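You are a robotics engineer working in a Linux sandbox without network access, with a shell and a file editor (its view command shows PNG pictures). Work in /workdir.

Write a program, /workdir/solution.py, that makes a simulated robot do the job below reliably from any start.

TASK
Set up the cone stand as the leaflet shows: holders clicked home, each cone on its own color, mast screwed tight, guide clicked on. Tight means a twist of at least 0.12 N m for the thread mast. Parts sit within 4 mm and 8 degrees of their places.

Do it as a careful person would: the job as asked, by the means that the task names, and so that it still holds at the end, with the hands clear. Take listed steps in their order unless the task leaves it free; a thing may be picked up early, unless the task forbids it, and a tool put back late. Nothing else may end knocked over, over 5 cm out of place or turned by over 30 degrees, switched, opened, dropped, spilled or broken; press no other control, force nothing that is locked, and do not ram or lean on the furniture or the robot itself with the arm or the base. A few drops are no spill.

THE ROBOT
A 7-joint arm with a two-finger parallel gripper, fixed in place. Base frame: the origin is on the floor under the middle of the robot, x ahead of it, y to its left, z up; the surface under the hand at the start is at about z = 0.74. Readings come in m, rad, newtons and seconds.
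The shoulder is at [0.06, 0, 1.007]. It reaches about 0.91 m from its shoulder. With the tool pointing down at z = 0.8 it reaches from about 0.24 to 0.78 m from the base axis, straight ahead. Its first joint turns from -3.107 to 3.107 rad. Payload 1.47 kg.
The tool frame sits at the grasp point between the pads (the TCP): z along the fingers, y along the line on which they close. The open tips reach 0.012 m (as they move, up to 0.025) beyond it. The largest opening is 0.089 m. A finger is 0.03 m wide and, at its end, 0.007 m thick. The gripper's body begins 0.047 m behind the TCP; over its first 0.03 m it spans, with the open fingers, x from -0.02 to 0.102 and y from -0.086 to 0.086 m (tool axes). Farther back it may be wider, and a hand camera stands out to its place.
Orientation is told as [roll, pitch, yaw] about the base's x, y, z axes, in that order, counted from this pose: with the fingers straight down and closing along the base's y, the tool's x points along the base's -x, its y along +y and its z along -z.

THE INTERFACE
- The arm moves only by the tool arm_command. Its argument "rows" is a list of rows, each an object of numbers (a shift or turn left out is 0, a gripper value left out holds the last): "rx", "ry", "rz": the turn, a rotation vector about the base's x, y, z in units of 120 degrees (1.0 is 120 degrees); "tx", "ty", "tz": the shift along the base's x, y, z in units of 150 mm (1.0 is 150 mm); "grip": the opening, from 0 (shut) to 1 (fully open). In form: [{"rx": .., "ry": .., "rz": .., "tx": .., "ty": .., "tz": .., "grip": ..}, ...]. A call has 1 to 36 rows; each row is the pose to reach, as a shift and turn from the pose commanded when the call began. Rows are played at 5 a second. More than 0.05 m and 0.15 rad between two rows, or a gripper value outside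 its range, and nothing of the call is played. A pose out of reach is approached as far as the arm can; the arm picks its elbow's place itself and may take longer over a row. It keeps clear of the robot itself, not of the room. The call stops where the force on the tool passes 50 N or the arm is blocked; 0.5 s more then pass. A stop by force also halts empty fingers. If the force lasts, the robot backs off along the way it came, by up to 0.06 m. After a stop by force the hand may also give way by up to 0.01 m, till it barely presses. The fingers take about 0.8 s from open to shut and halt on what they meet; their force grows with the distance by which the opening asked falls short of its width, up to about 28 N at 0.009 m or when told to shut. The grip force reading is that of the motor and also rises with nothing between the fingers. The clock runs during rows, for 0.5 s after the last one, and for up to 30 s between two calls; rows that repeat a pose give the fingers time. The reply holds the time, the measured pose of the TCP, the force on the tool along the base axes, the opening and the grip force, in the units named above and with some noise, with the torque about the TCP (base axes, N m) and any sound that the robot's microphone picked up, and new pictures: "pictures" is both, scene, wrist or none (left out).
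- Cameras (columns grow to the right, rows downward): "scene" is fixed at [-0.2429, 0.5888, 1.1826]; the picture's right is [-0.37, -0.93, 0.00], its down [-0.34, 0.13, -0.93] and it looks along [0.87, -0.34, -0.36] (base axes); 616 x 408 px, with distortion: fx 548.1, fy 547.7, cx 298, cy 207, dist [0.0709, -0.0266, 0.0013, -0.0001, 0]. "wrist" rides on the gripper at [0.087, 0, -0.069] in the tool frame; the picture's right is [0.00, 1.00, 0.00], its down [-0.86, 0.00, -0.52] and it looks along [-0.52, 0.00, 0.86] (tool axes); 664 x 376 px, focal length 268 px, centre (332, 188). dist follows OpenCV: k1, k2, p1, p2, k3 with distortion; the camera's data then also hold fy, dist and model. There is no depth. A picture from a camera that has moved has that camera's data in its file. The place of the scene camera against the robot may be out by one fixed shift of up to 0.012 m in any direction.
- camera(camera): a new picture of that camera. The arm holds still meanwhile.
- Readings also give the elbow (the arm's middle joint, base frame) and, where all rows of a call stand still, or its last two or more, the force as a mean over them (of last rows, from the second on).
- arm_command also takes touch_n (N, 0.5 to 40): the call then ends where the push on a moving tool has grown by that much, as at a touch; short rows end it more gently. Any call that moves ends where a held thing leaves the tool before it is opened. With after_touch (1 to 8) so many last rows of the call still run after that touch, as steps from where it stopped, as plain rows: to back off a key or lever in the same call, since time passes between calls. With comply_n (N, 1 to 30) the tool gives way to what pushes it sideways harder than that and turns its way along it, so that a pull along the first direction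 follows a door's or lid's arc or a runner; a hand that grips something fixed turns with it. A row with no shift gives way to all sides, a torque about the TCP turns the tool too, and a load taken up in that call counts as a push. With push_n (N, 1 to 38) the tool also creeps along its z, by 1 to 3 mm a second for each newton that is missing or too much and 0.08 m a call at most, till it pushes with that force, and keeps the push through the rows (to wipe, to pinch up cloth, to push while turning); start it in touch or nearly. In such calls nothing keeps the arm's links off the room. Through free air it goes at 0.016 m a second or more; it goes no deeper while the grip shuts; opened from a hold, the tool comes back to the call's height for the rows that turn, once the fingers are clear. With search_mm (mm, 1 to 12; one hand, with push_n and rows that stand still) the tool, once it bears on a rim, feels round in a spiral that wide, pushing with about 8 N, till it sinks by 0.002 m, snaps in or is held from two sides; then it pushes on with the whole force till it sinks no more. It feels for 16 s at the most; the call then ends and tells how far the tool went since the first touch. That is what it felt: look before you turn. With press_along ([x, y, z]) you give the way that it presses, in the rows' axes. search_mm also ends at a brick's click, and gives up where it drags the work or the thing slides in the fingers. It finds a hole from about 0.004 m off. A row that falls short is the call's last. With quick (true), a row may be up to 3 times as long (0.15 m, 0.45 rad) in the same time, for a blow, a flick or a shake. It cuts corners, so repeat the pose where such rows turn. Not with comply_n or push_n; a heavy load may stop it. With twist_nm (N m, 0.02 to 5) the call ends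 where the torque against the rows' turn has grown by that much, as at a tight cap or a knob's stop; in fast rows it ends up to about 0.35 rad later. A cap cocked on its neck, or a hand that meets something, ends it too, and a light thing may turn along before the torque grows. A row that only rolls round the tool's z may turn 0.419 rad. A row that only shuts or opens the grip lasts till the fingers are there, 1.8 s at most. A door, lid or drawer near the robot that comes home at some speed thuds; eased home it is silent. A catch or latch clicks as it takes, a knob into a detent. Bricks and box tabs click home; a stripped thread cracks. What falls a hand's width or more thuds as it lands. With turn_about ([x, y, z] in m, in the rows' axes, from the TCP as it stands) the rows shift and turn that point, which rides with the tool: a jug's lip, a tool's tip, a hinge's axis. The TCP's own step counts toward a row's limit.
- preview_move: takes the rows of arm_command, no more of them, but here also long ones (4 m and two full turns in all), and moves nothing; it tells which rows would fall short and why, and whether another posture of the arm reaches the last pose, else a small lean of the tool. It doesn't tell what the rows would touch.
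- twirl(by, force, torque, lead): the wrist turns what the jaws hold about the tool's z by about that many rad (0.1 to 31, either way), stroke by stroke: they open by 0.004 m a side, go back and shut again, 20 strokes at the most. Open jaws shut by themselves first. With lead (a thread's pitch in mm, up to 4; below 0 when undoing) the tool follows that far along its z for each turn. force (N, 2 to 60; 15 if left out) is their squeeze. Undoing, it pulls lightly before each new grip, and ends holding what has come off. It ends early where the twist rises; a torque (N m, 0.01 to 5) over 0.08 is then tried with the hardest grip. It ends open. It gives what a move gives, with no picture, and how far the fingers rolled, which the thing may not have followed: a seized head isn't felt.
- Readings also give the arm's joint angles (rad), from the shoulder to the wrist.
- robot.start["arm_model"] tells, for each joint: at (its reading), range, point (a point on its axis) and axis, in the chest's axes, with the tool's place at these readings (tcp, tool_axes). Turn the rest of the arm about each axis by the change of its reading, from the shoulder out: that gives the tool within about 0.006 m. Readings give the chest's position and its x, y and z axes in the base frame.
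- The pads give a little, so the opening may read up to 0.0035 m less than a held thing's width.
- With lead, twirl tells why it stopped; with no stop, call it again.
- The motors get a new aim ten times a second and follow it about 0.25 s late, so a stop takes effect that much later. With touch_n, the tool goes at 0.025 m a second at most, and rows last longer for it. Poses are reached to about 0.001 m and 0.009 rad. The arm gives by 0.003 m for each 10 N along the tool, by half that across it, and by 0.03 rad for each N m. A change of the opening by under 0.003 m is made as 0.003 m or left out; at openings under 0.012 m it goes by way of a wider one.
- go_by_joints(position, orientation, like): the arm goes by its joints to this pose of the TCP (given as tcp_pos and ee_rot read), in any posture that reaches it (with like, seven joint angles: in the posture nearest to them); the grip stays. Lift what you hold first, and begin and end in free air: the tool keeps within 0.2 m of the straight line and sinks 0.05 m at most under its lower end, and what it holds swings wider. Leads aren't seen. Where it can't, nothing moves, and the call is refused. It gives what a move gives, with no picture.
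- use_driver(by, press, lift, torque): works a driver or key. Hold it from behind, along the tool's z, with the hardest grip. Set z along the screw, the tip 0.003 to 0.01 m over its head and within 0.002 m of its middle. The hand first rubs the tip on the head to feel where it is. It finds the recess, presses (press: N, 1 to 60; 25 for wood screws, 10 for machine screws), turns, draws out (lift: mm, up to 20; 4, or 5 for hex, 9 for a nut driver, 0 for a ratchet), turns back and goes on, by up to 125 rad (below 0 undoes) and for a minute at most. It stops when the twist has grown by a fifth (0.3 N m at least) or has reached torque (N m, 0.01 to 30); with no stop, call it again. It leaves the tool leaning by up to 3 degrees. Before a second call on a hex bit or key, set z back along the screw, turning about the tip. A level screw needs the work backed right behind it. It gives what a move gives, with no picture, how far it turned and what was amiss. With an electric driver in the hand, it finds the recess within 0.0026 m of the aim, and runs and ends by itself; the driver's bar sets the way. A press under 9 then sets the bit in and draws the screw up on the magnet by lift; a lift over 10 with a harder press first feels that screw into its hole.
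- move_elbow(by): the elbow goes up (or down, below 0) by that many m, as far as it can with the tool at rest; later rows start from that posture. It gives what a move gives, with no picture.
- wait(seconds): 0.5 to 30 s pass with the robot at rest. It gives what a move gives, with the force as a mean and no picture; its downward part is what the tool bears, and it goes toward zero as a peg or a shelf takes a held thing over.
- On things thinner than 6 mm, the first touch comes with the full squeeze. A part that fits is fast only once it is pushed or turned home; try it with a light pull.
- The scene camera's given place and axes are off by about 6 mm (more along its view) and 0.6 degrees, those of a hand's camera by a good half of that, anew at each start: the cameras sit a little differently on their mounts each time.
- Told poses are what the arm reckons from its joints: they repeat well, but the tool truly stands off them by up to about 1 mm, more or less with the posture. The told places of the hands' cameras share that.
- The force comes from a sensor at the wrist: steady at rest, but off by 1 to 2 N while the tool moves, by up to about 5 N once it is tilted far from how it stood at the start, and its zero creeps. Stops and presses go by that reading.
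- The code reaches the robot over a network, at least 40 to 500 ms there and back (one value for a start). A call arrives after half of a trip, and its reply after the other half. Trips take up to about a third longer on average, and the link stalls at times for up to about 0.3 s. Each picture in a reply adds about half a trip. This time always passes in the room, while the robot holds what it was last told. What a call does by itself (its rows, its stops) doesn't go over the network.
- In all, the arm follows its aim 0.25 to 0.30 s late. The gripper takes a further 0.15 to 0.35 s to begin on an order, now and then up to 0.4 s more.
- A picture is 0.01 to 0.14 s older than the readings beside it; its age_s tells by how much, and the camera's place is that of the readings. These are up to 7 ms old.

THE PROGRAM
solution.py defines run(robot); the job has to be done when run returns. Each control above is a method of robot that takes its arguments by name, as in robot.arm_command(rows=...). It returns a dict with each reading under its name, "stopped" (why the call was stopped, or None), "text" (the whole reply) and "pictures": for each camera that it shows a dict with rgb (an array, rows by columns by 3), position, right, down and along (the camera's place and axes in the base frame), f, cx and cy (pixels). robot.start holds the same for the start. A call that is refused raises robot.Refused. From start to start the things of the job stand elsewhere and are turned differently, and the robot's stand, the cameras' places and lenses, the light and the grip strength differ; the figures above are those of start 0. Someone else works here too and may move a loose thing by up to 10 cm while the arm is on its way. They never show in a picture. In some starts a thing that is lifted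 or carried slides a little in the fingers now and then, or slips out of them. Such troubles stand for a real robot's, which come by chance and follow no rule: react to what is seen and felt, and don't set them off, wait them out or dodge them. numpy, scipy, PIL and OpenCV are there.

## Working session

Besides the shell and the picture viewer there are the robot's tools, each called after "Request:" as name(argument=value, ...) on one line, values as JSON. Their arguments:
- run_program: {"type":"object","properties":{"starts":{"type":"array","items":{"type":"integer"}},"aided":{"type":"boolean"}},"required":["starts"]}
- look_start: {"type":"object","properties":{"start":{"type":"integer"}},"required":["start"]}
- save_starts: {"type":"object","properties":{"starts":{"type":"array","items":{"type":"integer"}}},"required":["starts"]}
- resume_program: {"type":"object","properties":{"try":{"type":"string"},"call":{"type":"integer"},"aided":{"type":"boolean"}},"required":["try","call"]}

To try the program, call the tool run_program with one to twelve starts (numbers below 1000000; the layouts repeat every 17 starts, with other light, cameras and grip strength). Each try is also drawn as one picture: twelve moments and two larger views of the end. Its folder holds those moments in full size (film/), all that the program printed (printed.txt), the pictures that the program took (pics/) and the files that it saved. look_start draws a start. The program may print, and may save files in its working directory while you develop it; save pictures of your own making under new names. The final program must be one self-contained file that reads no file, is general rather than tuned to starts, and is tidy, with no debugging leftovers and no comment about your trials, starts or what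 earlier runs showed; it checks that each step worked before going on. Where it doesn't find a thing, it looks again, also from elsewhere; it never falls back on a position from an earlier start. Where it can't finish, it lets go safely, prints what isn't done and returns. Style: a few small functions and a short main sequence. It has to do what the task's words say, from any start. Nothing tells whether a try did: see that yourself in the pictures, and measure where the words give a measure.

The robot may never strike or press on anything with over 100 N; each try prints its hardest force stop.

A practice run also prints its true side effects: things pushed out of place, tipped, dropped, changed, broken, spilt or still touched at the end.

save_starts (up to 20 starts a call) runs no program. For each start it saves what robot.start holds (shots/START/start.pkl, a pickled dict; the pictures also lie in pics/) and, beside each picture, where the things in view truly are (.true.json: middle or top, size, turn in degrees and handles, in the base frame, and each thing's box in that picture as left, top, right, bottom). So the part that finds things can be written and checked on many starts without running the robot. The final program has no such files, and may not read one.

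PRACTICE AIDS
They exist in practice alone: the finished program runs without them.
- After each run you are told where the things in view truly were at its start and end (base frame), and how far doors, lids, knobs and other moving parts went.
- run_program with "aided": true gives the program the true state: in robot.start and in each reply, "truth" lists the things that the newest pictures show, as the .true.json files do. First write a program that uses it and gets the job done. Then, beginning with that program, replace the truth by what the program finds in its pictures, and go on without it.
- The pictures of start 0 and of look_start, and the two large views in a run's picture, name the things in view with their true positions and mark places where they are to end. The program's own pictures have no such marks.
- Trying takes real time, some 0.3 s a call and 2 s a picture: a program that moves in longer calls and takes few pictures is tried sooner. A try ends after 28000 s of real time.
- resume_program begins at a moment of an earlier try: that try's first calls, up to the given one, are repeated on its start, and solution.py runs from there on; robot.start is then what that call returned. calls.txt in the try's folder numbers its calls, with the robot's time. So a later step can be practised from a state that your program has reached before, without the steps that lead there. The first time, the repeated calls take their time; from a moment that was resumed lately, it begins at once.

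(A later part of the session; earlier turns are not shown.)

View /tmp/a.png

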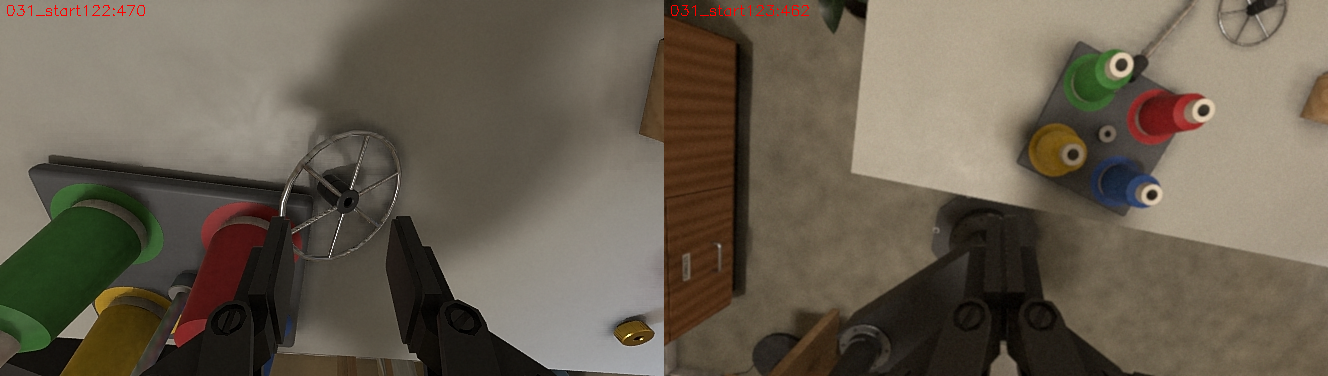

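```bash
cd /workdir/dev; cat config; wc -l p1.py p2.py p3.py consts.txt sol.py; cat build.py; cat p1.py
```

```text
{'maxtrouble':7,'seed':0,'plans':[{'mast':(1,1,.7),'guide':(1,1,.3)}]}
   472 p1.py
   430 p2.py
   352 p3.py
    43 consts.txt
  1297 sol.py
  2594 total
import os
d='/workdir/dev/'
s=open(d+'p1.py').read().replace('\n\nclass Trouble',open(d+'consts.txt').read()+'\n\nclass Trouble',1)+open(d+'p2.py').read()
if os.path.exists(d+'p3.py'): s+=open(d+'p3.py').read()
open(d+'sol.py','w').write(s)
"""Sets up the cone stand: holders clicked home, cones on their colours, mast tight, guide on."""
import collections
import contextlib
import itertools

import cv2
import numpy as np
from scipy.spatial import Delaunay
from scipy.spatial.transform import Rotation

UP = np.array([0., 0., 1.])
SHOULDER = np.array([.06, 0., 1.007])
TOOL_DOWN = np.diag([-1., 1., -1.])
TABLE_GUESS = .74
PLATE, PLATE_HALF, BOSS, PIN = .017, .095, .0131, .034
PINS = .052 * np.array([[1, 1, 0], [-1, 1, 0], [-1, -1, 0], [1, -1, 0]])
LEAFLET = .42, .27, .577
COLOURS = ("blue", "red", "green", "yellow")
# Lowest and highest hue, saturation, value, and value against the surroundings, of each tint.
TINTS = {"red": ((-14, .5, .1, 0), (14, 1, 1, 9)), "yellow": ((35, .6, .15, 0), (68, 1, 1, 9)),
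         "green": ((80, .33, .08, 0), (155, 1, 1, 9)), "blue": ((200, .3, .08, 0), (245, 1, 1, 9)),
         "pale": ((-60, 0, .3, 0), (300, .45, 1, 9)), "dark": ((-60, 0, 0, 0), (300, .5, .36, .68))}


class Trouble(Exception):
    """A step did not work out, so the table has to be looked over again."""


# ---------------------------------------------------------------- geometry

def turn(vector):
    return Rotation.from_rotvec(vector).as_matrix()


def unit(v):
    return v / (np.linalg.norm(v, axis=-1, keepdims=True) + 1e-12)


def wrap(angle):
    return (angle + np.pi) % (2 * np.pi) - np.pi


def heading(angle):
    return np.stack([np.cos(angle), np.sin(angle), 0 * angle], -1)


def bearing(v):
    return np.arctan2(v[..., 1], v[..., 0])


def tipped(yaw, tilt):
    """Axes whose z is tipped from the vertical by `tilt` towards `yaw`."""
    return turn(yaw * UP) @ turn([0, tilt, 0])


def righting(axis):
    """The shortest turn that brings `axis` upright."""
    about = np.cross(axis, UP)
    return turn(unit(about) * np.arctan2(np.linalg.norm(about), axis[2]))


def hand(yaw, lean=0.):
    """Tool axes with the camera on the side `yaw` and the fingers leaning towards that side."""
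    return tipped(yaw + np.pi, lean) @ TOOL_DOWN


def circle(radius, height, gap=.004):
    """Points on a level circle, and the circle's direction at each."""
    count = max(10, int(2 * np.pi * radius / gap))
    out = heading(np.arange(count) * 2 * np.pi / count)
    return radius * out + height * UP, np.cross(UP, out)


class Shape:
    """A turned part: profile and visible rims as (radius, height) in mm, and how it can rest.

    A rest is a tilt in degrees and the foot's height over the ground; `key` is the height of
    the point on the axis that shows the part's tint; with `wire`, the last two rims are the two
    sides of a wire of that radius."""

    def __init__(self, profile, rims, key=0., rests=(), discs=(), wire=0.):
        self.radii, self.heights = np.array(profile, float).T / 1000
        self.heights += 1e-7 * np.arange(len(profile))
        self.key, self.rests = key, rests
        circles = [circle(r / 1000, h / 1000) for r, h in rims]
        circles += [(circle(r / 1000, 0)[0] + pin, circle(r / 1000, 0)[1]) for r in discs for pin in PINS]
        self.rim_points, self.rim_ways = (np.concatenate(part) for part in zip(*circles))
        sides = [0] * (len(circles) - 2) + [-wire / 1000, wire / 1000]
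        self.rim_bulges = np.repeat(sides, [len(points) for points, _ in circles])[:, None]
        levels = np.arange(self.heights[0] + .002, self.heights[-1] - .001, .003)
        self.sides = self.radius(levels), levels, (self.radius(levels + 1e-5) - self.radius(levels)) / 1e-5
        skin = [circle(r, h, .008)[0] for r, h in zip(self.radius(levels[::3]), levels[::3])]
        self.skin = np.concatenate(skin + [self.rim_points[::2]])
        self.leanings = [(tilt, -(self.skin @ tipped(0, np.radians(tilt))[2]).min()) for tilt in range(0, 181, 18)]

    def radius(self, height):
        return np.interp(height, self.heights, self.radii, 0, 0)

    def outline(self, eyes):
        """Edge points, their directions and whether they show, from each eye in the part's frame."""
        radius, level, slope = (np.tile(v, 2) for v in self.sides)
        cosine = (radius + slope * (eyes[:, 2:] - level)) / (np.hypot(eyes[:, :1], eyes[:, 1:2]) + 1e-9)
        side = np.repeat([1, -1], len(level) // 2)
        out = heading(bearing(eyes)[:, None] + side * np.arccos(np.clip(cosine, -1, 1)))
        rims = self.rim_points + self.rim_bulges * unit(np.cross(self.rim_ways, eyes[:, None] - self.rim_points))
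        points = np.hstack([radius[:, None] * out + level[:, None] * UP, rims])
        ways = np.hstack([slope[:, None] * out + UP, np.broadcast_to(self.rim_ways, rims.shape)])
        steps = np.array([.002, .005, .01, .02, .04, .07])[:, None, None, None]
        rays = points + steps * unit(eyes[:, None] - points)
        shows = (np.hypot(rays[..., 0], rays[..., 1]) > self.radius(rays[..., 2]) - 3e-4).all(0)
        shows[:, :len(level)] &= np.abs(cosine) < 1
        return points, ways, shows


KNOB = [(4.8, 121.8), (10.8, 121.8), (10.8, 150), (5, 150.6), (5, 165.2), (2.8, 165.2), (2.8, 178.6)]
KNOB_RIMS = [(10.8, 121.8), (10.3, 150.6), (5.1, 165.2), (2.8, 177.8)]
SHAPES = {
    "base": Shape([(11.6, 0), (11.6, 13.1)], [(11.6, 13.1), (4.4, 13.1)], discs=(38, 11.7)),
    "holder": Shape([(16.6, 0), (16.6, 12), (11.9, 38), (10, 40)], [(3.5, 0), (16.6, 0), (10, 40), (3, 40)],
                    .017, [(0, 0), (100, .0185), (180, .04)]),
    "cone": Shape([(26, 0), (25, 2), (27.2, 9.5), (21, 75.7), (12.3, 84), (12.1, 93.8)],
                  [(26, 0), (27.2, 9.5), (21, 75.7), (12.3, 84), (12.1, 93.8), (6.6, 93.8)],
                  .035, [(0, 0), (95, .0278)]),
    "mast": Shape([(2.5, 0), (3, 1), (3, 7), (3.8, 8), (3.8, 12.6), (4.6, 12.6)] + KNOB, [(2.5, 0)] + KNOB_RIMS,
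                  .135, [(0, .0055), (87, .0045)]),
    "knob": Shape([(4.8, 100)] + KNOB, KNOB_RIMS, .135),
    "guide": Shape([(8.4, 0), (8.4, 26.7)], [(8.4, 0), (8.4, 26.7), (46, 1.5), (46, 1.5)], .02, [(0, 0)], wire=1.9),
    "block": Shape([(42, 0), (42, 40)], [(42, 40), (28, 40), (14, 40)]),
}


class Thing:
    """Something on the table: the middle of its foot, and its axes with z along it."""

    def __init__(self, kind, foot, axes=np.eye(3), tint=None):
        self.kind, self.shape, self.foot, self.axes, self.tint = kind, SHAPES[kind], foot, axes, tint

    def __str__(self):
        return f"{self.tint} cone" if self.kind == "cone" else self.kind

    @property
    def axis(self):
        return self.axes[:, 2]

    @property
    def key(self):
        return self.foot + self.shape.key * self.axis

    @property
    def upright(self):
        return self.axis[2] > .95

    @property
    def slanted(self):
        return abs(self.axis[2]) < .95

    @property
    def tilt(self):
        return np.arccos(np.clip(self.axis[2], -1, 1))

    def at(self, points):
        return self.foot + points @ self.axes.T

    def moved(self, shift, twist=np.eye(3), pivot=0.):
        return Thing(self.kind, twist @ (self.foot - pivot) + pivot + shift, twist @ self.axes, self.tint)

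    def become(self, other):
        self.foot, self.axes = other.foot, other.axes

    def outline(self, eye):
        points, ways, shows = self.shape.outline(((eye - self.foot) @ self.axes)[None])
        return self.at(points[shows]), ways[shows] @ self.axes.T


def hand_boxes(opening):
    """Low and high corners of boxes round the hand in tool axes; the first five show in pictures."""
    half, tip = opening / 2, .025 - .013 * (opening / .089) ** 2
    links = .053 + .4 * opening
    return np.array([
        [(-.015, half, tip - .022), (.015, half + .0075, tip)],
        [(-.015, -half - .0075, tip - .022), (.015, -half, tip)],
        [(-.016, half, tip - .06), (.016, half + .014, tip - .02)],
        [(-.016, -half - .014, tip - .06), (.016, -half, tip - .02)],
        [(-.02, -links, -.065), (.02, links, tip - .06)],
        [(-.03, -max(links, .055), -.13), (.03, max(links, .055), -.047)],
        [(-.045, -.048, -.3), (.045, .048, -.13)],
        [(-.06, -.03, -.13), (-.03, .03, -.085)],
        [(.03, -.015, -.135), (.09, .015, -.09)],
        [(.07, -.022, -.105), (.112, .022, -.066)]])


# ---------------------------------------------------------------- vision

def sample(image, pixels):
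    """The image's values at fractional pixels; zero outside it."""
    flat = pixels.reshape(-1, 2).astype("f4")
    padded = np.concatenate([flat, np.zeros((256 - len(flat) % 256, 2), "f4")]).reshape(-1, 256, 2)
    values = cv2.remap(image, padded, None, cv2.INTER_LINEAR).reshape((-1,) + image.shape[2:])
    return values[:len(flat)].reshape(pixels.shape[:-1] + image.shape[2:])


def edge_tensor(rgb):
    """Products of the gradients of brightness and colour, relative to the local light."""
    red, green, blue = np.moveaxis(rgb, 2, 0)
    layers = np.dstack([rgb.mean(2), 1.5 * (red - blue), .7 * (red + blue - 2 * green)])
    light = 32 * (cv2.GaussianBlur(rgb.mean(2), (0, 0), 5)[..., None] + 20)
    gx, gy = cv2.Scharr(layers, -1, 1, 0) / light, cv2.Scharr(layers, -1, 0, 1) / light
    return np.dstack([(gx * gx).sum(2), (gx * gy).sum(2), (gy * gy).sum(2)])


def edge_strength(tensor, across):
    """Strength of the edges that run at right angles to the direction `across`."""
    x, y = across[..., 0], across[..., 1]
    wanted = tensor[..., 0] * x * x + 2 * tensor[..., 1] * x * y + tensor[..., 2] * y * y
    return np.sqrt(np.maximum(3 * wanted - 2 * (tensor[..., 0] + tensor[..., 2]), 0))


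def sureness(strength):
    return strength ** 2 / (strength ** 2 + .01 ** 2)


class View:
    """A wrist picture. `mount` is the shared correction of the camera's told place and axes."""

    def __init__(self, picture, mount, hand_corners):
        self.mount, self.hand_corners, self.raw = mount, hand_corners, picture["rgb"]
        self.told_eye = np.array(picture["position"], float)
        self.told_axes = np.array([picture["right"], picture["down"], picture["along"]], float).T
        self.f, self.centre = picture["f"], np.array([picture["cx"], picture["cy"]]) - .5
        rgb = cv2.GaussianBlur(self.raw.astype("f4"), (0, 0), .7)
        hue, saturation, value = cv2.split(cv2.cvtColor(rgb / 255, cv2.COLOR_RGB2HSV))
        around = cv2.blur(value, (61, 61)) + 1e-3
        self.looks = np.dstack([(hue + 60) % 360 - 60, saturation, value, value / around])
        self.tensor = edge_tensor(rgb)
        self.edge_maps = None

    @property
    def eye(self):
        return self.told_eye + self.told_axes @ self.mount[:3]

    @property
    def axes(self):
        return self.told_axes @ turn(self.mount[3:])

    def project(self, points):
        seen = (points - self.eye) @ self.axes
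        return np.clip(self.centre + self.f * seen[..., :2] / np.maximum(seen[..., 2:], 1e-3), -3e4, 3e4)

    def across(self, points, ways):
        """Pixels of outline points, and the directions across the outline there."""
        pixels = self.project(points)
        along = unit(self.project(points + 1e-4 * ways) - pixels)
        return pixels, np.stack([-along[..., 1], along[..., 0]], -1)

    def tint(self, name):
        low, high = np.array(TINTS[name], float)
        return cv2.inRange(self.looks, low, high + 1e-3).astype("f4") / 255

    def clear(self, things=()):
        """Mask of the pixels that neither the hand nor these things cover."""
        mask = np.pad(np.ones(np.array(self.raw.shape[:2]) - 6, "f4"), 3)
        solids = list(self.hand_corners)
        for thing in things:
            rims = [thing.at(circle(r, h)[0]) for r, h in zip(thing.shape.radii, thing.shape.heights)]
            solids += [np.concatenate(pair) for pair in zip(rims, rims[1:])]
        for solid in solids:
            cv2.fillConvexPoly(mask, cv2.convexHull(np.round(self.project(solid)).astype("i4")), 0)
        return cv2.erode(mask, np.ones((5, 5)))

    def nearest_edges(self, pixels, across, reach):
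        """How far across the outline the best edge within reach lies, and how sure it is."""
        steps = np.arange(-np.ceil(reach) - 1, np.ceil(reach) + 1.1, .5)
        line = edge_strength(sample(self.tensor, pixels[:, None] + steps[:, None] * across[:, None]), across[:, None])
        inner = line[:, 2:-2]
        merit = (inner >= line[:, 1:-3]) * (inner >= line[:, 3:-1]) * inner / (inner + .03)
        merit *= np.exp(-.5 * (1.5 * steps[2:-2] / reach) ** 2)
        best = merit.argmax(1) + 2
        before, peak, after = (line[np.arange(len(best)), best + k] for k in (-2, 0, 2))
        shift = np.clip(.5 * (before - after) / np.minimum(before - 2 * peak + after, -1e-6), -.6, .6)
        return steps[best] + shift, (merit.max(1) > 0) * sureness(peak)

    def rough_edges(self, pixels, across):
        """Whether an edge of about the right direction lies near each pixel."""
        if self.edge_maps is None:
            maps = np.array([sureness(edge_strength(self.tensor, way)) for way in heading(np.arange(8) * np.pi / 8)], "f4")
            maps = np.array([cv2.dilate(layer, np.ones((3, 3))) for layer in maps])
            self.edge_maps = maps - .6 * np.roll(maps, 4, 0)
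        rows, columns = self.raw.shape[:2]
        x, y = np.moveaxis(np.round(pixels).astype(int), -1, 0)
        layer = np.round(bearing(across) * 8 / np.pi).astype(int) % 8
        return self.edge_maps[layer, y.clip(0, rows - 1), x.clip(0, columns - 1)]


def fit(thing, views, spread, frame=np.eye(3), others=(), reaches=(5, 4, 3, 2, 1.5, 1.5), mount_spread=0.):
    """Moves a thing till its outline lies on the edges; returns the share that does in the best views.

    `spread` tells how far it may be off: three shifts and three turns, along the axes of `frame`."""
    spread = np.r_[spread, mount_spread * np.repeat([1, 2], 3)]
    foot, axes, pivot, mount = thing.foot, thing.axes, thing.key, views[0].mount.copy()
    masks = [view.clear([other for other in others if other is not thing and (
        thing.kind == "base" or np.linalg.norm(other.key - view.eye) < np.linalg.norm(pivot - view.eye))])
        for view in views]
    change = np.zeros(12)
    for reach in reaches:
        normal, pull, shares = np.eye(12), -change, []
        for view, mask in zip(views, masks):
            points, ways = thing.outline(view.eye)
            pixels, across = view.across(points, ways)
            shown = sample(mask, pixels) > .99
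            if shown.sum() < max(12, .2 * len(shown)):
                continue
            points, across = points[shown], across[shown]
            offset, sure = view.nearest_edges(pixels[shown], across, reach)
            seen = (points - view.eye) @ view.axes
            slope = np.c_[across, -(across * seen[:, :2]).sum(1) / seen[:, 2]] * view.f / seen[:, 2:]
            way = slope @ view.axes.T
            rates = np.hstack([way @ frame, np.cross(points - thing.key, way) @ frame, -slope, np.cross(slope, seen)]) * spread
            weight = sure / (1 + (offset / (.4 * reach)) ** 2)
            normal += rates.T @ (rates * weight[:, None])
            pull += rates.T @ (weight * offset)
            shares.append(np.mean(sure * (np.abs(offset) < 1.2)))
        change = change + np.linalg.solve(normal, pull)
        shift, twist, remount = np.split(change * spread, [3, 6])
        twist = turn(frame @ twist)
        thing.foot, thing.axes = pivot + frame @ shift + twist @ (foot - pivot), twist @ axes
        views[0].mount[:] = mount + remount
    best = sorted(shares)[-3:]
    return sum(best) / max(len(best) + .3 * (len(views) > 1), 1)


def refit(thing, views, trials, spread, **options):
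    """Fits a thing from one first guess after another, till one fits well, and keeps the best fit."""
    best = 0.
    for trial in trials:
        score = fit(trial, views, spread, **options)
        if score > best + .01:
            best = score
            thing.become(trial)
        if best > .82:
            break
    return best


def table_grid(step):
    """Cells of a level grid over all that the arm can reach."""
    x, y = np.meshgrid(np.arange(-.4, .92, step), np.arange(-.92, .92, step), indexing="ij")
    return np.stack([x + SHOULDER[0], y, 0 * x], -1)


def tint_share(views, points, name):
    """The share of the views of each point in which it has that tint."""
    hits = count = 0
    for view in views:
        pixels, mask = view.project(points), view.clear()
        hits, count = hits + sample(view.tint(name) * mask, pixels), count + sample(mask, pixels)
    return hits / np.maximum(count, 1)


def bare_radius(views, points):
    """How far the table is seen to be bare round each point."""
    radius = np.zeros(points.shape[:-1])
    for view in views:
        tensor = edge_tensor(cv2.GaussianBlur(view.raw.astype("f4"), (0, 0), 1.6))
        slope = np.sqrt(tensor[..., 0] + tensor[..., 2])
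        plain = (slope < max(.009, 5 * np.percentile(slope, 25))) * view.clear() * view.tint("pale")
        room = cv2.distanceTransform(plain.astype("u1"), cv2.DIST_L2, 3)
        depth = (points - view.eye) @ view.axes[:, 2]
        radius = np.maximum(radius, sample(room, view.project(points)) * depth / view.f)
    return radius


def find_base(views, height):
    """The base and the colour at each of its pins, from four discs of different colour; or None."""
    step = .005
    cells = table_grid(step) + height * UP
    band = np.abs(np.hypot(*np.mgrid[-7:8, -7:8]) * step - .029) < .006
    maps = np.array([cv2.filter2D(tint_share(views, cells, name), -1, band / band.sum()) for name in COLOURS])
    best = (.3, None, None)
    for yaw in np.radians(np.arange(0, 90, 4)):
        shifts = np.round(PINS @ turn(yaw * UP).T / step).astype(int)
        at_pins = np.array([np.roll(maps, -shift[:2], (1, 2)) for shift in shifts])
        score = at_pins.max(0).min(0) * at_pins.max(1).min(0)
        x, y = np.unravel_index(score.argmax(), score.shape)
        if score[x, y] > best[0]:
            best = (score[x, y], Thing("base", cells[x, y], turn(yaw * UP)),
                    [COLOURS[k] for k in at_pins[:, :, x, y].argmax(1)])
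    return best[1:]


def matched_points(views):
    """Points in space at which features of two views meet."""
    sift, features, points = cv2.SIFT_create(contrastThreshold=.02), [], [np.zeros((0, 3))]
    for view in views:
        marks, looks = sift.detectAndCompute(cv2.cvtColor(view.raw, cv2.COLOR_RGB2GRAY), view.clear().astype("u1"))
        if len(marks) > 1:
            rays = np.c_[(cv2.KeyPoint_convert(marks) - view.centre) / view.f, np.ones(len(marks))]
            features.append((view.eye, unit(rays @ view.axes.T), looks))
    for (eye, rays, looks), (eye2, rays2, looks2) in itertools.combinations(features, 2):
        pairs = np.array([(best.queryIdx, best.trainIdx) for best, second in cv2.BFMatcher().knnMatch(looks, looks2, k=2)
                          if best.distance < .8 * second.distance], int).reshape(-1, 2)
        first, second = rays[pairs[:, 0]], rays2[pairs[:, 1]]
        normal = np.cross(first, second)
        spread = (normal * normal).sum(1)
        depth = (np.cross(eye2 - eye, second) * normal).sum(1) / (spread + 1e-9)
        meet = (np.abs(unit(normal) @ (eye2 - eye)) < .002) & (depth > .05) & (spread > .02)
        points.append((eye + depth[:, None] * first)[meet])
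    return np.concatenate(points)


def find_leaflet(views, height):
    """Points all over the leaflet, which is the printed plane that leans back; or None."""
    width, tall, slant = LEAFLET
    points = matched_points(views)
    points = points[np.abs(points[:, 2] - height - tall / 2) < tall / 2 - .012]
    points = points[np.unique(np.round(points / .008), axis=0, return_index=True)[1]]
    if len(points) < 12:
        return None
    backs = heading(np.radians(np.arange(360)))
    depths = backs @ points.T - slant * (points[:, 2] - height)
    votes = np.array([np.exp(-((row[:, None] - row) / .004) ** 2).sum(1) for row in depths])
    way, best = np.unravel_index(votes.argmax(), votes.shape)
    if votes.max() < 10:
        return None
    along, rising = np.cross(UP, backs[way]), UP + slant * backs[way]
    foot = depths[way, best] * backs[way] + height * UP
    printed = np.percentile(points[np.abs(depths[way] - depths[way, best]) < .004] @ along, [8, 92])
    slack = max(width - np.ptp(printed), .01) / 2
    middles = foot + (printed.mean() + np.arange(-slack, slack, .002))[:, None] * along
    sides = np.concatenate([end * along + np.arange(.01, .2, .005)[:, None] * rising for end in (-width / 2, width / 2)])
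    evidence = 0
    for view in views:
        pixels, across = view.across(middles[:, None] + sides, rising)
        evidence += (view.rough_edges(pixels, across) * sample(view.clear(), pixels)).sum(1)
    face = np.linspace(-.52, .52, 25)[:, None, None] * width * along + np.linspace(0, tall, 19)[:, None] * rising
    return middles[evidence.argmax()] + face


def match_outline(shape, cells, poses, views):
    """How well the outline meets the edges, for each pose (rows) with its key point at each cell."""
    middle = cells.mean(0)
    feet = middle - shape.key * poses[:, :, 2]
    total, count = np.zeros((2, len(poses), len(cells)))
    for view, mask in views:
        shifts = view.project(cells) - view.project(middle)
        if not sample(mask, view.project(cells)).any():
            continue
        points, ways, shows = shape.outline(np.einsum("nij,ni->nj", poses, view.eye - feet))
        back = poses.transpose(0, 2, 1)
        pixels, across = view.across(feet[:, None] + points @ back, ways @ back)
        pixels = pixels[:, None] + shifts[:, None]
        weight = sample(mask, pixels) * (shows / shows.sum(1, keepdims=True))[:, None]
        total += (view.rough_edges(pixels, across[:, None]) * weight).sum(2)
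        count += weight.sum(2)
    return total / (count + .3)


def guesses(kind, tint, views, cells, rests, most):
    """The likeliest poses of a thing at the ground's cells, so many for each way of resting."""
    shape, masked = SHAPES[kind], [(view, view.clear()) for view in views]
    for tilt, height in rests:
        yaws = np.arange(18 if tilt % 180 else 1) * np.pi / 9
        poses, found = np.array([tipped(yaw, np.radians(tilt)) for yaw in yaws]), []
        keys = cells + (height + shape.key * poses[0, 2, 2]) * UP
        keys = keys[tint_share(views, keys, tint) > .45]
        tiles = np.floor(keys / (.04, .04, .01)) @ (1e6, 1e3, 1)
        for tile in np.unique(tiles):
            near = keys[tiles == tile]
            score = match_outline(shape, near, poses, masked)
            for pose in np.argsort(-score.max(1))[:2]:
                foot = near[score[pose].argmax()] - shape.key * poses[pose, :, 2]
                found.append((score[pose].max(), Thing(kind, foot, poses[pose], tint)))
        yield from (thing for _, thing in sorted(found, key=lambda pair: -pair[0])[:most])
```

```bash
cd /workdir/dev; cat consts.txt; cat p2.py
```

```text
SEATS = {"mast": .0005, "guide": .165}
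SHAPE_TINTS = {"mast": "dark", "guide": "dark", "holder": "pale"}
PARTS = [("cone", colour) for colour in COLOURS] + list(SHAPE_TINTS.items())
LEAST_QUALITY = {"cone": .55, "mast": .52, "guide": .58, "holder": .58}
# How high over the table the lowest point of a leaning part may be.
CLIMB = {"holder": .02, "cone": .06, "mast": .06, "guide": .09}
SAFE_HEIGHT = 1.08
# Distance from the shoulder, angle from the base's direction and lean of the hand for each view.
SURVEY = [(.42, 0, .3), (.36, -.5, .35), (.54, -.55, .4), (.7, -.35, .45), (.66, -.1, .95), (.68, 0, .45),
          (.66, .1, .95), (.7, .35, .45), (.54, .55, .4), (.36, .5, .35)]
SURVEY_SHIFTS = 0, .15, -.15, .3, -.3
PATIENCE = 10
ROUTES = sorted(itertools.product((0, .025, .05, .08, .11, .15, .2), (0, .06, -.05, .14)), key=lambda way: way[0] + abs(way[1]))
STEPS = [(kind, colour) for kind in ("holder", "cone") for colour in COLOURS] + [("mast", None), ("guide", None)]
ON_TABLE = .005, .005, .001, .01, .01, .3
ANYHOW = .006, .006, .006, .15, .15, .3
IN_HAND = .004, .0007, .004, .015, .08, .015
PRESS_FORCES, ARM_GIVE, MAST_TORQUE = (28, 36, 40), .001, .2
# Height of the pads' middle on the part, the least height of the fingertips over the ground,
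# the hand's leans in degrees to choose from, and other places in mm along the part to hold it by.
Grip = collections.namedtuple("Grip", "height floor leans slides")
GRIPS = {"holder": Grip(.016, .003, (0, 12), (8, -8, 16, -14)),
         "cone": Grip(.058, .003, (0, 12, 24), (12, -12, 24, -24, -38, -50)),
         "mast": Grip(.133, .0015, (0, 12, 24, 32, 50, 66), (-32, -50, -70, -90, -105)),
         "guide": Grip(.021, .007, (0, 10, 18), (5,))}
PLAY, TIGHT_PLAY = .014, .006
# How the hand stands to a thing: its yaw and lean, its offsets along the thing, to the camera's
# side and upwards, and how much wider than the thing it opens.
Grasp = collections.namedtuple("Grasp", "yaw lean slide shift rise play", defaults=(0., 0., 0., PLAY))
# Heights over its seat at which a part is lined up, meets what it goes onto and is surely on,
# and the force with which it is lowered.
Joint = collections.namedtuple("Joint", "hover entry caught lean force")
JOINTS = {"holder": Joint(.039, PIN, .029, .015, 10), "cone": Joint(.045, .04, .004, .035, 5),
          "mast": Joint(.031, .0126, .009, .035, 4), "guide": Joint(.02, .0136, .009, .03, 15)}
CLICKING = "holder", "guide"
COVERS = {"holder": "cone", "mast": "guide"}
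HOME = {"holder": .0018, "cone": .006, "mast": .003, "guide": .003}
AROUND = np.radians(np.arange(0, 360, 15))
TIPPING_LEAN = np.radians(60)
NUDGES = [.0045 * ring * np.array([np.cos(way), np.sin(way), 0])
          for ring in range(4) for way in np.linspace(0, 2 * np.pi, max(6 * ring, 1), endpoint=False)]
SLIDES = sorted(itertools.product((0, .006, -.005, .012), (0, .15, -.15)), key=lambda way: abs(way[0]) + abs(way[1]) / 20)
PECKS = [0 * UP] + [nudge / 3 for nudge in NUDGES]


# ---------------------------------------------------------------- the arm

class Arm:
    """The arm, its hand and wrist camera, and the thing that the hand holds."""

    def __init__(self, robot):
        self.robot, self.mount = robot, np.zeros(6)
        self.held, self.taken_at, self.clicked = None, None, False
        self.read(robot.start)
        self.aim = self.pos

    @property
    def pos(self):
        return self.pose[0]

    @property
    def axes(self):
        return self.pose[1]

    def read(self, reply):
        pose = np.array(reply["tcp_pos"]), Rotation.from_euler("xyz", reply["ee_rot"]).as_matrix() @ TOOL_DOWN
        if self.held:
            self.held.become(carried(self.held, self.pose, pose))
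        self.reply, self.pose, self.opening = reply, pose, reply["grip_width"]
        self.clicked |= any(word in str(reply.get("heard")) for word in ("snap", "click"))

    def call(self, control, **arguments):
        try:
            self.read(getattr(self.robot, control)(**arguments))
        except self.robot.Refused as refusal:
            raise Trouble(f"a move was refused: {refusal}") from None
        if self.held and (self.opening < .004 or "left" in (self.reply["stopped"] or "")):
            lost, self.held = self.held, None
            raise Trouble(f"the {lost} is no longer in the hand")
        return self.reply

    def rows(self, poses):
        """Command rows for successive poses, with turns that may go on past half a circle."""
        rows, last = [], np.array([0, 0, 0, 1.])
        for pos, axes in poses:
            twist = Rotation.from_matrix(axes @ self.axes.T).as_quat()
            last = twist if twist @ last >= 0 else -twist
            angles = 2 * np.arccos(np.clip(last[3], -1, 1)) * unit(last[:3])
            values = np.r_[(pos - self.aim) / .15, angles / np.radians(120)]
            rows.append(dict(zip(("tx", "ty", "tz", "rx", "ry", "rz"), values.tolist())))
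        return rows

    def can_follow(self, poses):
        picked = [poses[k] for k in np.unique(np.linspace(0, len(poses) - 1, 24).astype(int))]
        return "fall short" not in self.robot.preview_move(rows=self.rows(picked))["text"]

    def play(self, poses, **options):
        """Plays poses and keeps track of the commanded place, which each move misses a little."""
        rows, self.aim = self.rows(poses), poses[-1][0]
        try:
            return self.call("arm_command", rows=rows, **options)["stopped"]
        finally:
            miss = self.pos - self.aim
            self.aim = self.aim + np.where(np.abs(miss) > .0015, 1, .2) * miss

    def follow(self, poses):
        """Goes through closely spaced poses in free air."""
        for first in range(0, len(poses), 25):
            part = poses[first:first + 25]
            if self.play(part + part[-1:] * 2) or np.linalg.norm(self.pos - part[-1][0]) > .02:
                raise Trouble(f"the arm did not arrive ({self.reply['stopped']})")

    def move(self, pos, axes=None):
        self.follow(line(self.pose, (pos, self.axes if axes is None else axes), .015))

    def lift(self, height):
        self.move(in_reach(self.pos + height * UP, self.axes))

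    def feel(self, pos, force, stride=.004):
        """Goes straight down towards `pos`; tells whether it met something on the way."""
        above = np.r_[pos[:2], self.pos[2]], self.axes
        poses = line(above, (pos, self.axes), max(stride, abs(pos[2] - self.pos[2]) / 32))
        if self.play([above] + poses + poses[-1:], touch_n=force):
            return True
        if self.pos[2] < pos[2] + .002:
            return False
        self.aim = pos
        self.play([self.pose] * 2)
        return True

    def press(self, depth):
        """Pushes something down by that depth, harder each time, until a click is heard."""
        home = self.aim - depth * UP
        for force in PRESS_FORCES:
            if not self.clicked:
                self.feel(home - force * ARM_GIVE * UP, force, .0012)

    def grip(self, opening):
        self.call("arm_command", rows=[{"grip": min(opening / .089, 1.)}] * 2)

    def jump(self, pos, axes):
        """Goes by the joints, high over the table, into the plain posture with the elbow up."""
        angles = Rotation.from_matrix(axes @ TOOL_DOWN.T).as_euler("xyz")
        self.call("go_by_joints", position=pos.tolist(), orientation=angles.tolist(),
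                  like=[float(bearing(pos - SHOULDER)), .2, 0, 1.7, 0, 1., 0])
        self.aim = pos

    def look(self):
        picture = self.call("arm_command", rows=[{}], pictures="wrist")["pictures"]["wrist"]
        return View(picture, self.mount, self.pos + corners(hand_boxes(self.opening)[:5]) @ self.axes.T)


def carried(thing, start, end):
    """Where a thing gets to that rides with the tool from one pose to another."""
    return thing.moved(end[0] - start[0], end[1] @ start[1].T, start[0])


def corners(boxes):
    return boxes[:, list(itertools.product((0, 1), repeat=3)), [0, 1, 2]]


def line(start, end, stride):
    """Evenly spaced poses after `start` and up to `end`."""
    shift, twist = end[0] - start[0], Rotation.from_matrix(end[1] @ start[1].T).as_rotvec()
    count = int(max(np.linalg.norm(shift) / stride, np.linalg.norm(twist) / .11)) + 1
    return [(start[0] + share * shift, turn(share * twist) @ start[1]) for share in np.arange(1, count + 1) / count]


def outward(pos):
    return heading(bearing(pos - SHOULDER))


def wrist_place(pos, axes):
    return pos - .247 * axes[:, 2] - .076 * unit(outward(pos) - (outward(pos) @ axes[:, 2]) * axes[:, 2])


def spare_reach(pos, axes):
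    return .641 - np.linalg.norm(wrist_place(pos, axes) - SHOULDER)


def in_reach(pos, axes):
    """The place, drawn towards the robot as far as the arm needs."""
    for _ in range(3):
        pos = pos + min(spare_reach(pos, axes), 0) * outward(pos)
    return pos


def hand_yaw(pos, axes):
    """The camera's side, counted from straight out; the last joint cannot pass half a turn."""
    return wrap(bearing(axes[:, 1]) + np.pi / 2 - bearing(pos - SHOULDER))


def route(start, end, rise, bend):
    """Poses that go up, round the robot (bent towards it by `bend`) and down.

    The hand turns about the vertical where it leans least, which keeps the wrist from winding up."""
    radii, sides, yaws, tilts = [], [], [], []
    for pos, axes in start, end:
        radii.append(np.linalg.norm((pos - SHOULDER)[:2]))
        sides.append(bearing(pos - SHOULDER))
        yaws.append(hand_yaw(pos, axes))
        tilts.append(turn(-(sides[-1] + yaws[-1]) * UP) @ axes)
    twist = Rotation.from_matrix(tilts[1] @ tilts[0].T).as_rotvec()
    spin, tilt = np.ptp(yaws) + 1e-3, np.linalg.norm(twist) + 1e-3
    height = max(start[0][2], end[0][2]) + rise
    count = int(max((np.linalg.norm((end[0] - start[0])[:2]) + 2 * abs(bend)) / .026, (spin + tilt + np.ptp(sides)) / .108)) + 1
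    across = []
    for share in np.arange(count + 1) / count:
        done = share * (spin + tilt)
        spun, tilted = (done, done - spin) if tilts[0][2, 2] < tilts[1][2, 2] else (done - tilt, done)
        radius, side = np.interp(share, (0, 1), radii) - bend * np.sin(np.pi * share), np.interp(share, (0, 1), sides)
        axes = turn((side + np.interp(spun, (0, spin), yaws)) * UP) @ turn(np.clip(tilted / tilt, 0, 1) * twist) @ tilts[0]
        across.append((in_reach(SHOULDER + radius * heading(side) + (height - SHOULDER[2]) * UP, axes), axes))
    up, down = line(start, across[0], .025), line(across[-1], end, .025)
    level = [pose for pair in zip(across, across[1:]) for pose in line(*pair, .035)]
    return up + up[-1:] + level + level[-1:] + down


def box_gap(points, boxes):
    outside = np.maximum(np.maximum(boxes[:, :1] - points, points - boxes[:, 1:]), 0)
    return np.sqrt((outside ** 2).sum(2).min(initial=1.))


def clearance(pose, opening, cloud, floor, held=None):
    """The least distance from the hand, the wrist and a held thing to the points and the table."""
    pos, axes = pose
    boxes, wrist = hand_boxes(opening), wrist_place(pos, axes)
    local = (cloud - pos) @ axes
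    gaps = [box_gap(local[(local[:, 2] < .06) & (np.abs(local[:, :2]).max(1) < .15)], boxes),
            np.linalg.norm(cloud - wrist, axis=1).min() - .055, wrist[2] - .05 - floor,
            (corners(boxes[4:]) @ axes[2]).min() + pos[2] - floor]
    if held:
        skin = held.shape.skin
        gaps.append(box_gap((cloud - held.foot) @ held.axes, np.array([[skin.min(0), skin.max(0)]])))
    return min(gaps)


def awkwardness(pose, opening, cloud, floor, held=None):
    """A cost for working in this pose; infinite where it cannot be done."""
    spare, yaw = spare_reach(*pose), abs(hand_yaw(*pose))
    elbow_room = np.linalg.norm((wrist_place(*pose) - SHOULDER)[:2]) - .165
    if spare < 0 or yaw > 2.85 or elbow_room < 0:
        return np.inf
    gap = clearance(pose, opening, cloud, floor, held)
    if gap < .003:
        return np.inf
    wants = (.018 - gap) / .008, (.04 - spare) / .03, (.06 - elbow_room) / .04
    return sum(max(want, 0) ** 2 for want in wants) + .12 * yaw ** 2


def ways(arm, table, goal):
    """Ways to a pose that keep clear of everything known, the lowest and safest first."""
    cloud, narrow = table.cloud(arm.held), []
    for rise, bend in ROUTES:
        poses = route(arm.pose, goal, rise, bend)
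        gaps = np.array([clearance(pose, arm.opening, cloud, table.height, arm.held and carried(arm.held, arm.pose, pose))
                         for pose in [arm.pose] + poses])
        risk = np.sum(np.maximum(min(.022, max(gaps[0], gaps[-1])) - gaps, 0) ** 2) * 1e4
        if gaps.min() > min(.003, gaps[0] - 1e-4):
            if risk < .2:
                yield poses
            else:
                narrow.append((risk + 4 * (rise + abs(bend)), poses))
    yield from (poses for _, poses in sorted(narrow, key=lambda way: way[0]))


def travel(arm, table, goal):
    """Goes to a pose; where the joints allow no way, the arm first changes its posture high up."""
    for first in True, False:
        for poses in itertools.islice(ways(arm, table, goal), 4):
            if arm.can_follow(poses):
                return arm.follow(poses)
        if first:
            rise_clear(arm)
    raise Trouble("no clear way was found")


def survey_pose(radius, side, lean):
    return SHOULDER + radius * heading(np.float64(side)) + .053 * UP, hand(side, lean)


def rise_clear(arm):
    """Brings the hand up over everything and the arm into its plain posture."""
    top, side = np.r_[arm.pos[:2], max(arm.pos[2], SAFE_HEIGHT)], bearing(arm.pos - SHOULDER)
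    for axes in arm.axes, hand(side + hand_yaw(*arm.pose)), hand(side):
        poses = route(arm.pose, (in_reach(top, axes), axes), 0, 0)
        if arm.can_follow(poses):
            arm.follow(poses)
            break
    arm.jump(*survey_pose(.48, side, .55))


# ---------------------------------------------------------------- the table

class Table:
    """What is known of the table: the base, the loose parts, the obstacles and the work done."""

    def __init__(self):
        self.height, self.base, self.colours, self.leaflet, self.block = TABLE_GUESS, None, None, None, None
        self.loose, self.spots, self.doubtful, self.known_ground = [], [], [], np.zeros((0, 3))
        self.seated, self.fast = set(), set()

    def seat(self, kind, colour=None):
        """A part as it sits when it is in its place on the base."""
        place = PINS[self.colours.index(colour)] if colour else SEATS[kind] * UP
        return Thing(kind, self.base.at(place), self.base.axes, colour if kind == "cone" else SHAPE_TINTS[kind])

    def things(self, but=None):
        things = self.loose + [self.seat(*step) for step in STEPS if step in self.seated] + [self.block] * bool(self.block)
        return [thing for thing in things if not but or thing.kind != but.kind or np.linalg.norm(thing.key - but.key) > .015]

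    def missing(self, kind, tint):
        """How many parts of this kind and tint have not been found."""
        return (4 if kind == "holder" else 1) - sum((thing.kind, thing.tint) == (kind, tint) for thing in self.things())

    def ground(self, points):
        on_base = np.abs((points - self.base.foot) @ self.base.axes)[..., :2].max(-1) < PLATE_HALF
        return self.height + PLATE * on_base

    def cloud(self, but=None):
        """Points on everything that the hand must not touch."""
        parts = [thing.at(thing.shape.skin) for thing in self.things(but)]
        if self.base:
            ticks = np.linspace(-PLATE_HALF, PLATE_HALF, 20)
            parts.append(self.base.at(np.array(list(itertools.product(ticks, ticks, [0])))))
            parts += [self.base.at(circle(radius, height)[0] + middle) for middle, radius, height in
                      [(pin, .003, PIN) for pin in PINS] + [(pin, .003, PIN / 2) for pin in PINS] + [(0, .0116, BOSS)]]
        if self.leaflet is not None:
            parts.append(self.leaflet.reshape(-1, 3))
        return np.concatenate(parts + [SHOULDER[None]])


def within(points, others):
    """Which points lie inside the outline of the others, seen from above."""
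    hull = cv2.convexHull(others[:, :2].astype("f4"))[:, 0]
    return Delaunay(hull).find_simplex(points[:, :2]) >= 0


def sight_base(arm, table):
    """Looks round until the base shows, and returns its direction."""
    ahead = bearing(arm.pos - SHOULDER)
    for swing in 0, .6, -.6, 1.2, -1.2, 1.8, -1.8:
        travel(arm, table, survey_pose(.48, np.clip(ahead + swing, -1.6, 1.6), .55))
        base, _ = find_base([arm.look()], table.height + PLATE)
        if base:
            return bearing(base.foot - SHOULDER)
    raise Trouble("the base was not found")


def measure_base(table, views, tries):
    trials = [table.base.moved(nudge) for nudge in NUDGES[:tries]]
    return refit(table.base, views, trials, [.003, .003, 0, 0, 0, .05], others=table.things())


def calibrate(arm, table, views):
    """Corrects the camera's mount from views of the base with the hand turned four ways."""
    side = bearing(table.base.foot - SHOULDER)
    close = []
    for yaw in -2.3, -.77, .77, 2.3:
        axes = hand(side + yaw)
        travel(arm, table, (in_reach(table.base.foot + .225 * UP, axes), axes))
        close.append(arm.look())
    fit(table.base, views + close, [.01, .01, .005, 0, 0, .1], reaches=(10, 8, 6, 4, 3, 2, 2, 1.5), mount_spread=.004)
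    if min(fit(table.base, [view], np.zeros(6), reaches=[2]) for view in close) < .5:
        arm.mount[:] = 0
        raise Trouble("the base could not be measured")
    table.height = table.base.foot[2] - PLATE
    return close


def candidates(table, views, kind, tint, cells, rests):
    """Fitted poses of a part with their scores; the long mast is first sought by its knob alone."""
    known, found = table.things(), []
    options = {"others": known, "reaches": (6, 4, 3, 2, 1.5, 1.5)}
    for thing in guesses("knob" if kind == "mast" else kind, tint, views, cells, rests, 4 + 3 * table.missing(kind, tint)):
        score = fit(thing, views, ANYHOW, **options)
        if kind == "mast":
            thing = Thing(kind, thing.foot, thing.axes, tint)
            swings = (0, .12, -.12, np.pi, np.pi + .12, np.pi - .12) if score > .4 else ()
            trials = [thing.moved(0., turn(swing * thing.axes[:, 1]), thing.key) for swing in swings]
            score = (score + refit(thing, views, trials, ANYHOW, **options)) / 2
        found.append((score - .15 * any(np.linalg.norm(thing.key - key) < .02 for key in table.doubtful), thing))
    return found


def adopt(table, found):
    """Adds the best of the candidates to the table's loose things, as long as such are missing."""
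    for score, thing in sorted(found, key=lambda pair: -pair[0]):
        taken = any(np.linalg.norm(thing.key - other.key) < .026 for other in table.things()
                    if other.kind != "block" and COVERS.get(other.kind) != thing.kind)
        if table.missing(thing.kind, thing.tint) and score > LEAST_QUALITY[thing.kind] and not taken:
            table.loose.append(thing)
            if thing.kind == "mast" and thing.upright and table.ground(thing.foot) == table.height:
                table.block = Thing("block", np.r_[thing.foot[:2], table.height])


def find_parts(table, views, cells, bare):
    """Looks for the missing parts: at rest on the ground, then leaning on the base or the block."""
    for kind, tint in PARTS:
        if table.missing(kind, tint):
            adopt(table, candidates(table, views, kind, tint, cells[bare < .025], SHAPES[kind].rests))
    props = [(table.base.foot, .135)] + [(thing.foot, .04) for thing in table.things() if thing.kind == "block"]
    for kind, tint in PARTS:
        if table.missing(kind, tint):
            near = np.any([np.linalg.norm(cells - middle, axis=1) < size + max(SHAPES[kind].key, .04)
                           for middle, size in props], 0)
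            levels = table.height + np.arange(0, CLIMB[kind], PLATE / 3)
            raised = np.concatenate([cells[near] * (1, 1, 0) + level * UP for level in levels])
            adopt(table, candidates(table, views, kind, tint, raised, SHAPES[kind].leanings))


def sits(table, views, kind, colour=None):
    """How high over its seat the pictures show that part, or None if it is not on."""
    seat, others = table.seat(kind, colour), table.things(but=table.seat(kind, colour))
    part = seat.moved(0.)
    trials = [seat.moved(height * UP) for height in np.arange(0, JOINTS[kind].caught, .005)]
    score = refit(part, views, trials, [.001, .001, .003, .02, .02, 0], others=others)
    tint = max(COLOURS, key=lambda name: tint_share(views, part.at(part.shape.skin), name).mean())
    shift, joint = part.key - seat.key, JOINTS[kind]
    centred = np.linalg.norm(shift[:2]) < .004 + joint.lean * seat.shape.key
    on = score > LEAST_QUALITY[kind] - .03 and centred and -.004 < shift[2] < joint.caught + .002
    return shift[2] if on and (kind != "cone" or tint == colour) else None


def review(table, views):
    """Brings the known parts up to date and drops those that are no longer there."""
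    for kind, colour in reversed(STEPS):
        if (kind, colour) in table.fast and (kind == "holder" or (COVERS.get(kind), colour) in table.seated):
            continue
        height = sits(table, views, kind, colour)
        (table.seated.discard if height is None else table.seated.add)((kind, colour))
        if height is None or height > HOME[kind]:
            table.fast.discard((kind, colour))
    table.loose = [thing for thing in table.loose
                   if fit(thing, views, ANYHOW, others=table.things()) > LEAST_QUALITY[thing.kind] + .1]


def work_area(table):
    """Cells on the ground round the base that are within reach and not under the leaflet."""
    cells = table_grid(.004).reshape(-1, 3)
    cells[:, 2] = table.ground(cells)
    wanted = np.abs(np.linalg.norm((cells - SHOULDER)[:, :2], axis=1) - .54) < .34
    wanted &= np.linalg.norm(cells - table.base.foot, axis=1) < .58
    if table.leaflet is not None:
        wanted &= ~within(cells, table.leaflet.reshape(-1, 3))
    return cells[wanted]


def survey(arm, table, shift):
    """Looks the whole table over and finds the base, the parts, the leaflet and the bare spots."""
    rise_clear(arm)
    arm.grip(0)
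    side, views = bearing(table.base.foot - SHOULDER) if table.base else sight_base(arm, table), []
    for radius, swing, lean in SURVEY:
        travel(arm, table, survey_pose(radius, side + shift + swing, lean))
        views.append(arm.look())
    if not arm.mount.any() or measure_base(table, views, 7) < .6:
        base, colours = find_base(views, table.height + PLATE)
        if base is None:
            raise Trouble("the base was not found")
        table.base, table.colours = base, colours
        if not arm.mount.any():
            views += calibrate(arm, table, views)
        measure_base(table, views, 19)
    if table.leaflet is None:
        table.leaflet = find_leaflet(views, table.height)
    review(table, views)
    cells = work_area(table)
    bare = bare_radius(views, cells)
    find_parts(table, views, cells, bare)
    table.known_ground = np.concatenate([table.known_ground, table.cloud()[table.cloud()[:, 2] < table.height + .02]])
    roomy = (bare > .028) & within(cells, table.known_ground) & (np.round(cells[:, :2] / .004) % 4 == 0).all(1)
    table.spots = list(zip(cells[roomy], bare[roomy]))
```

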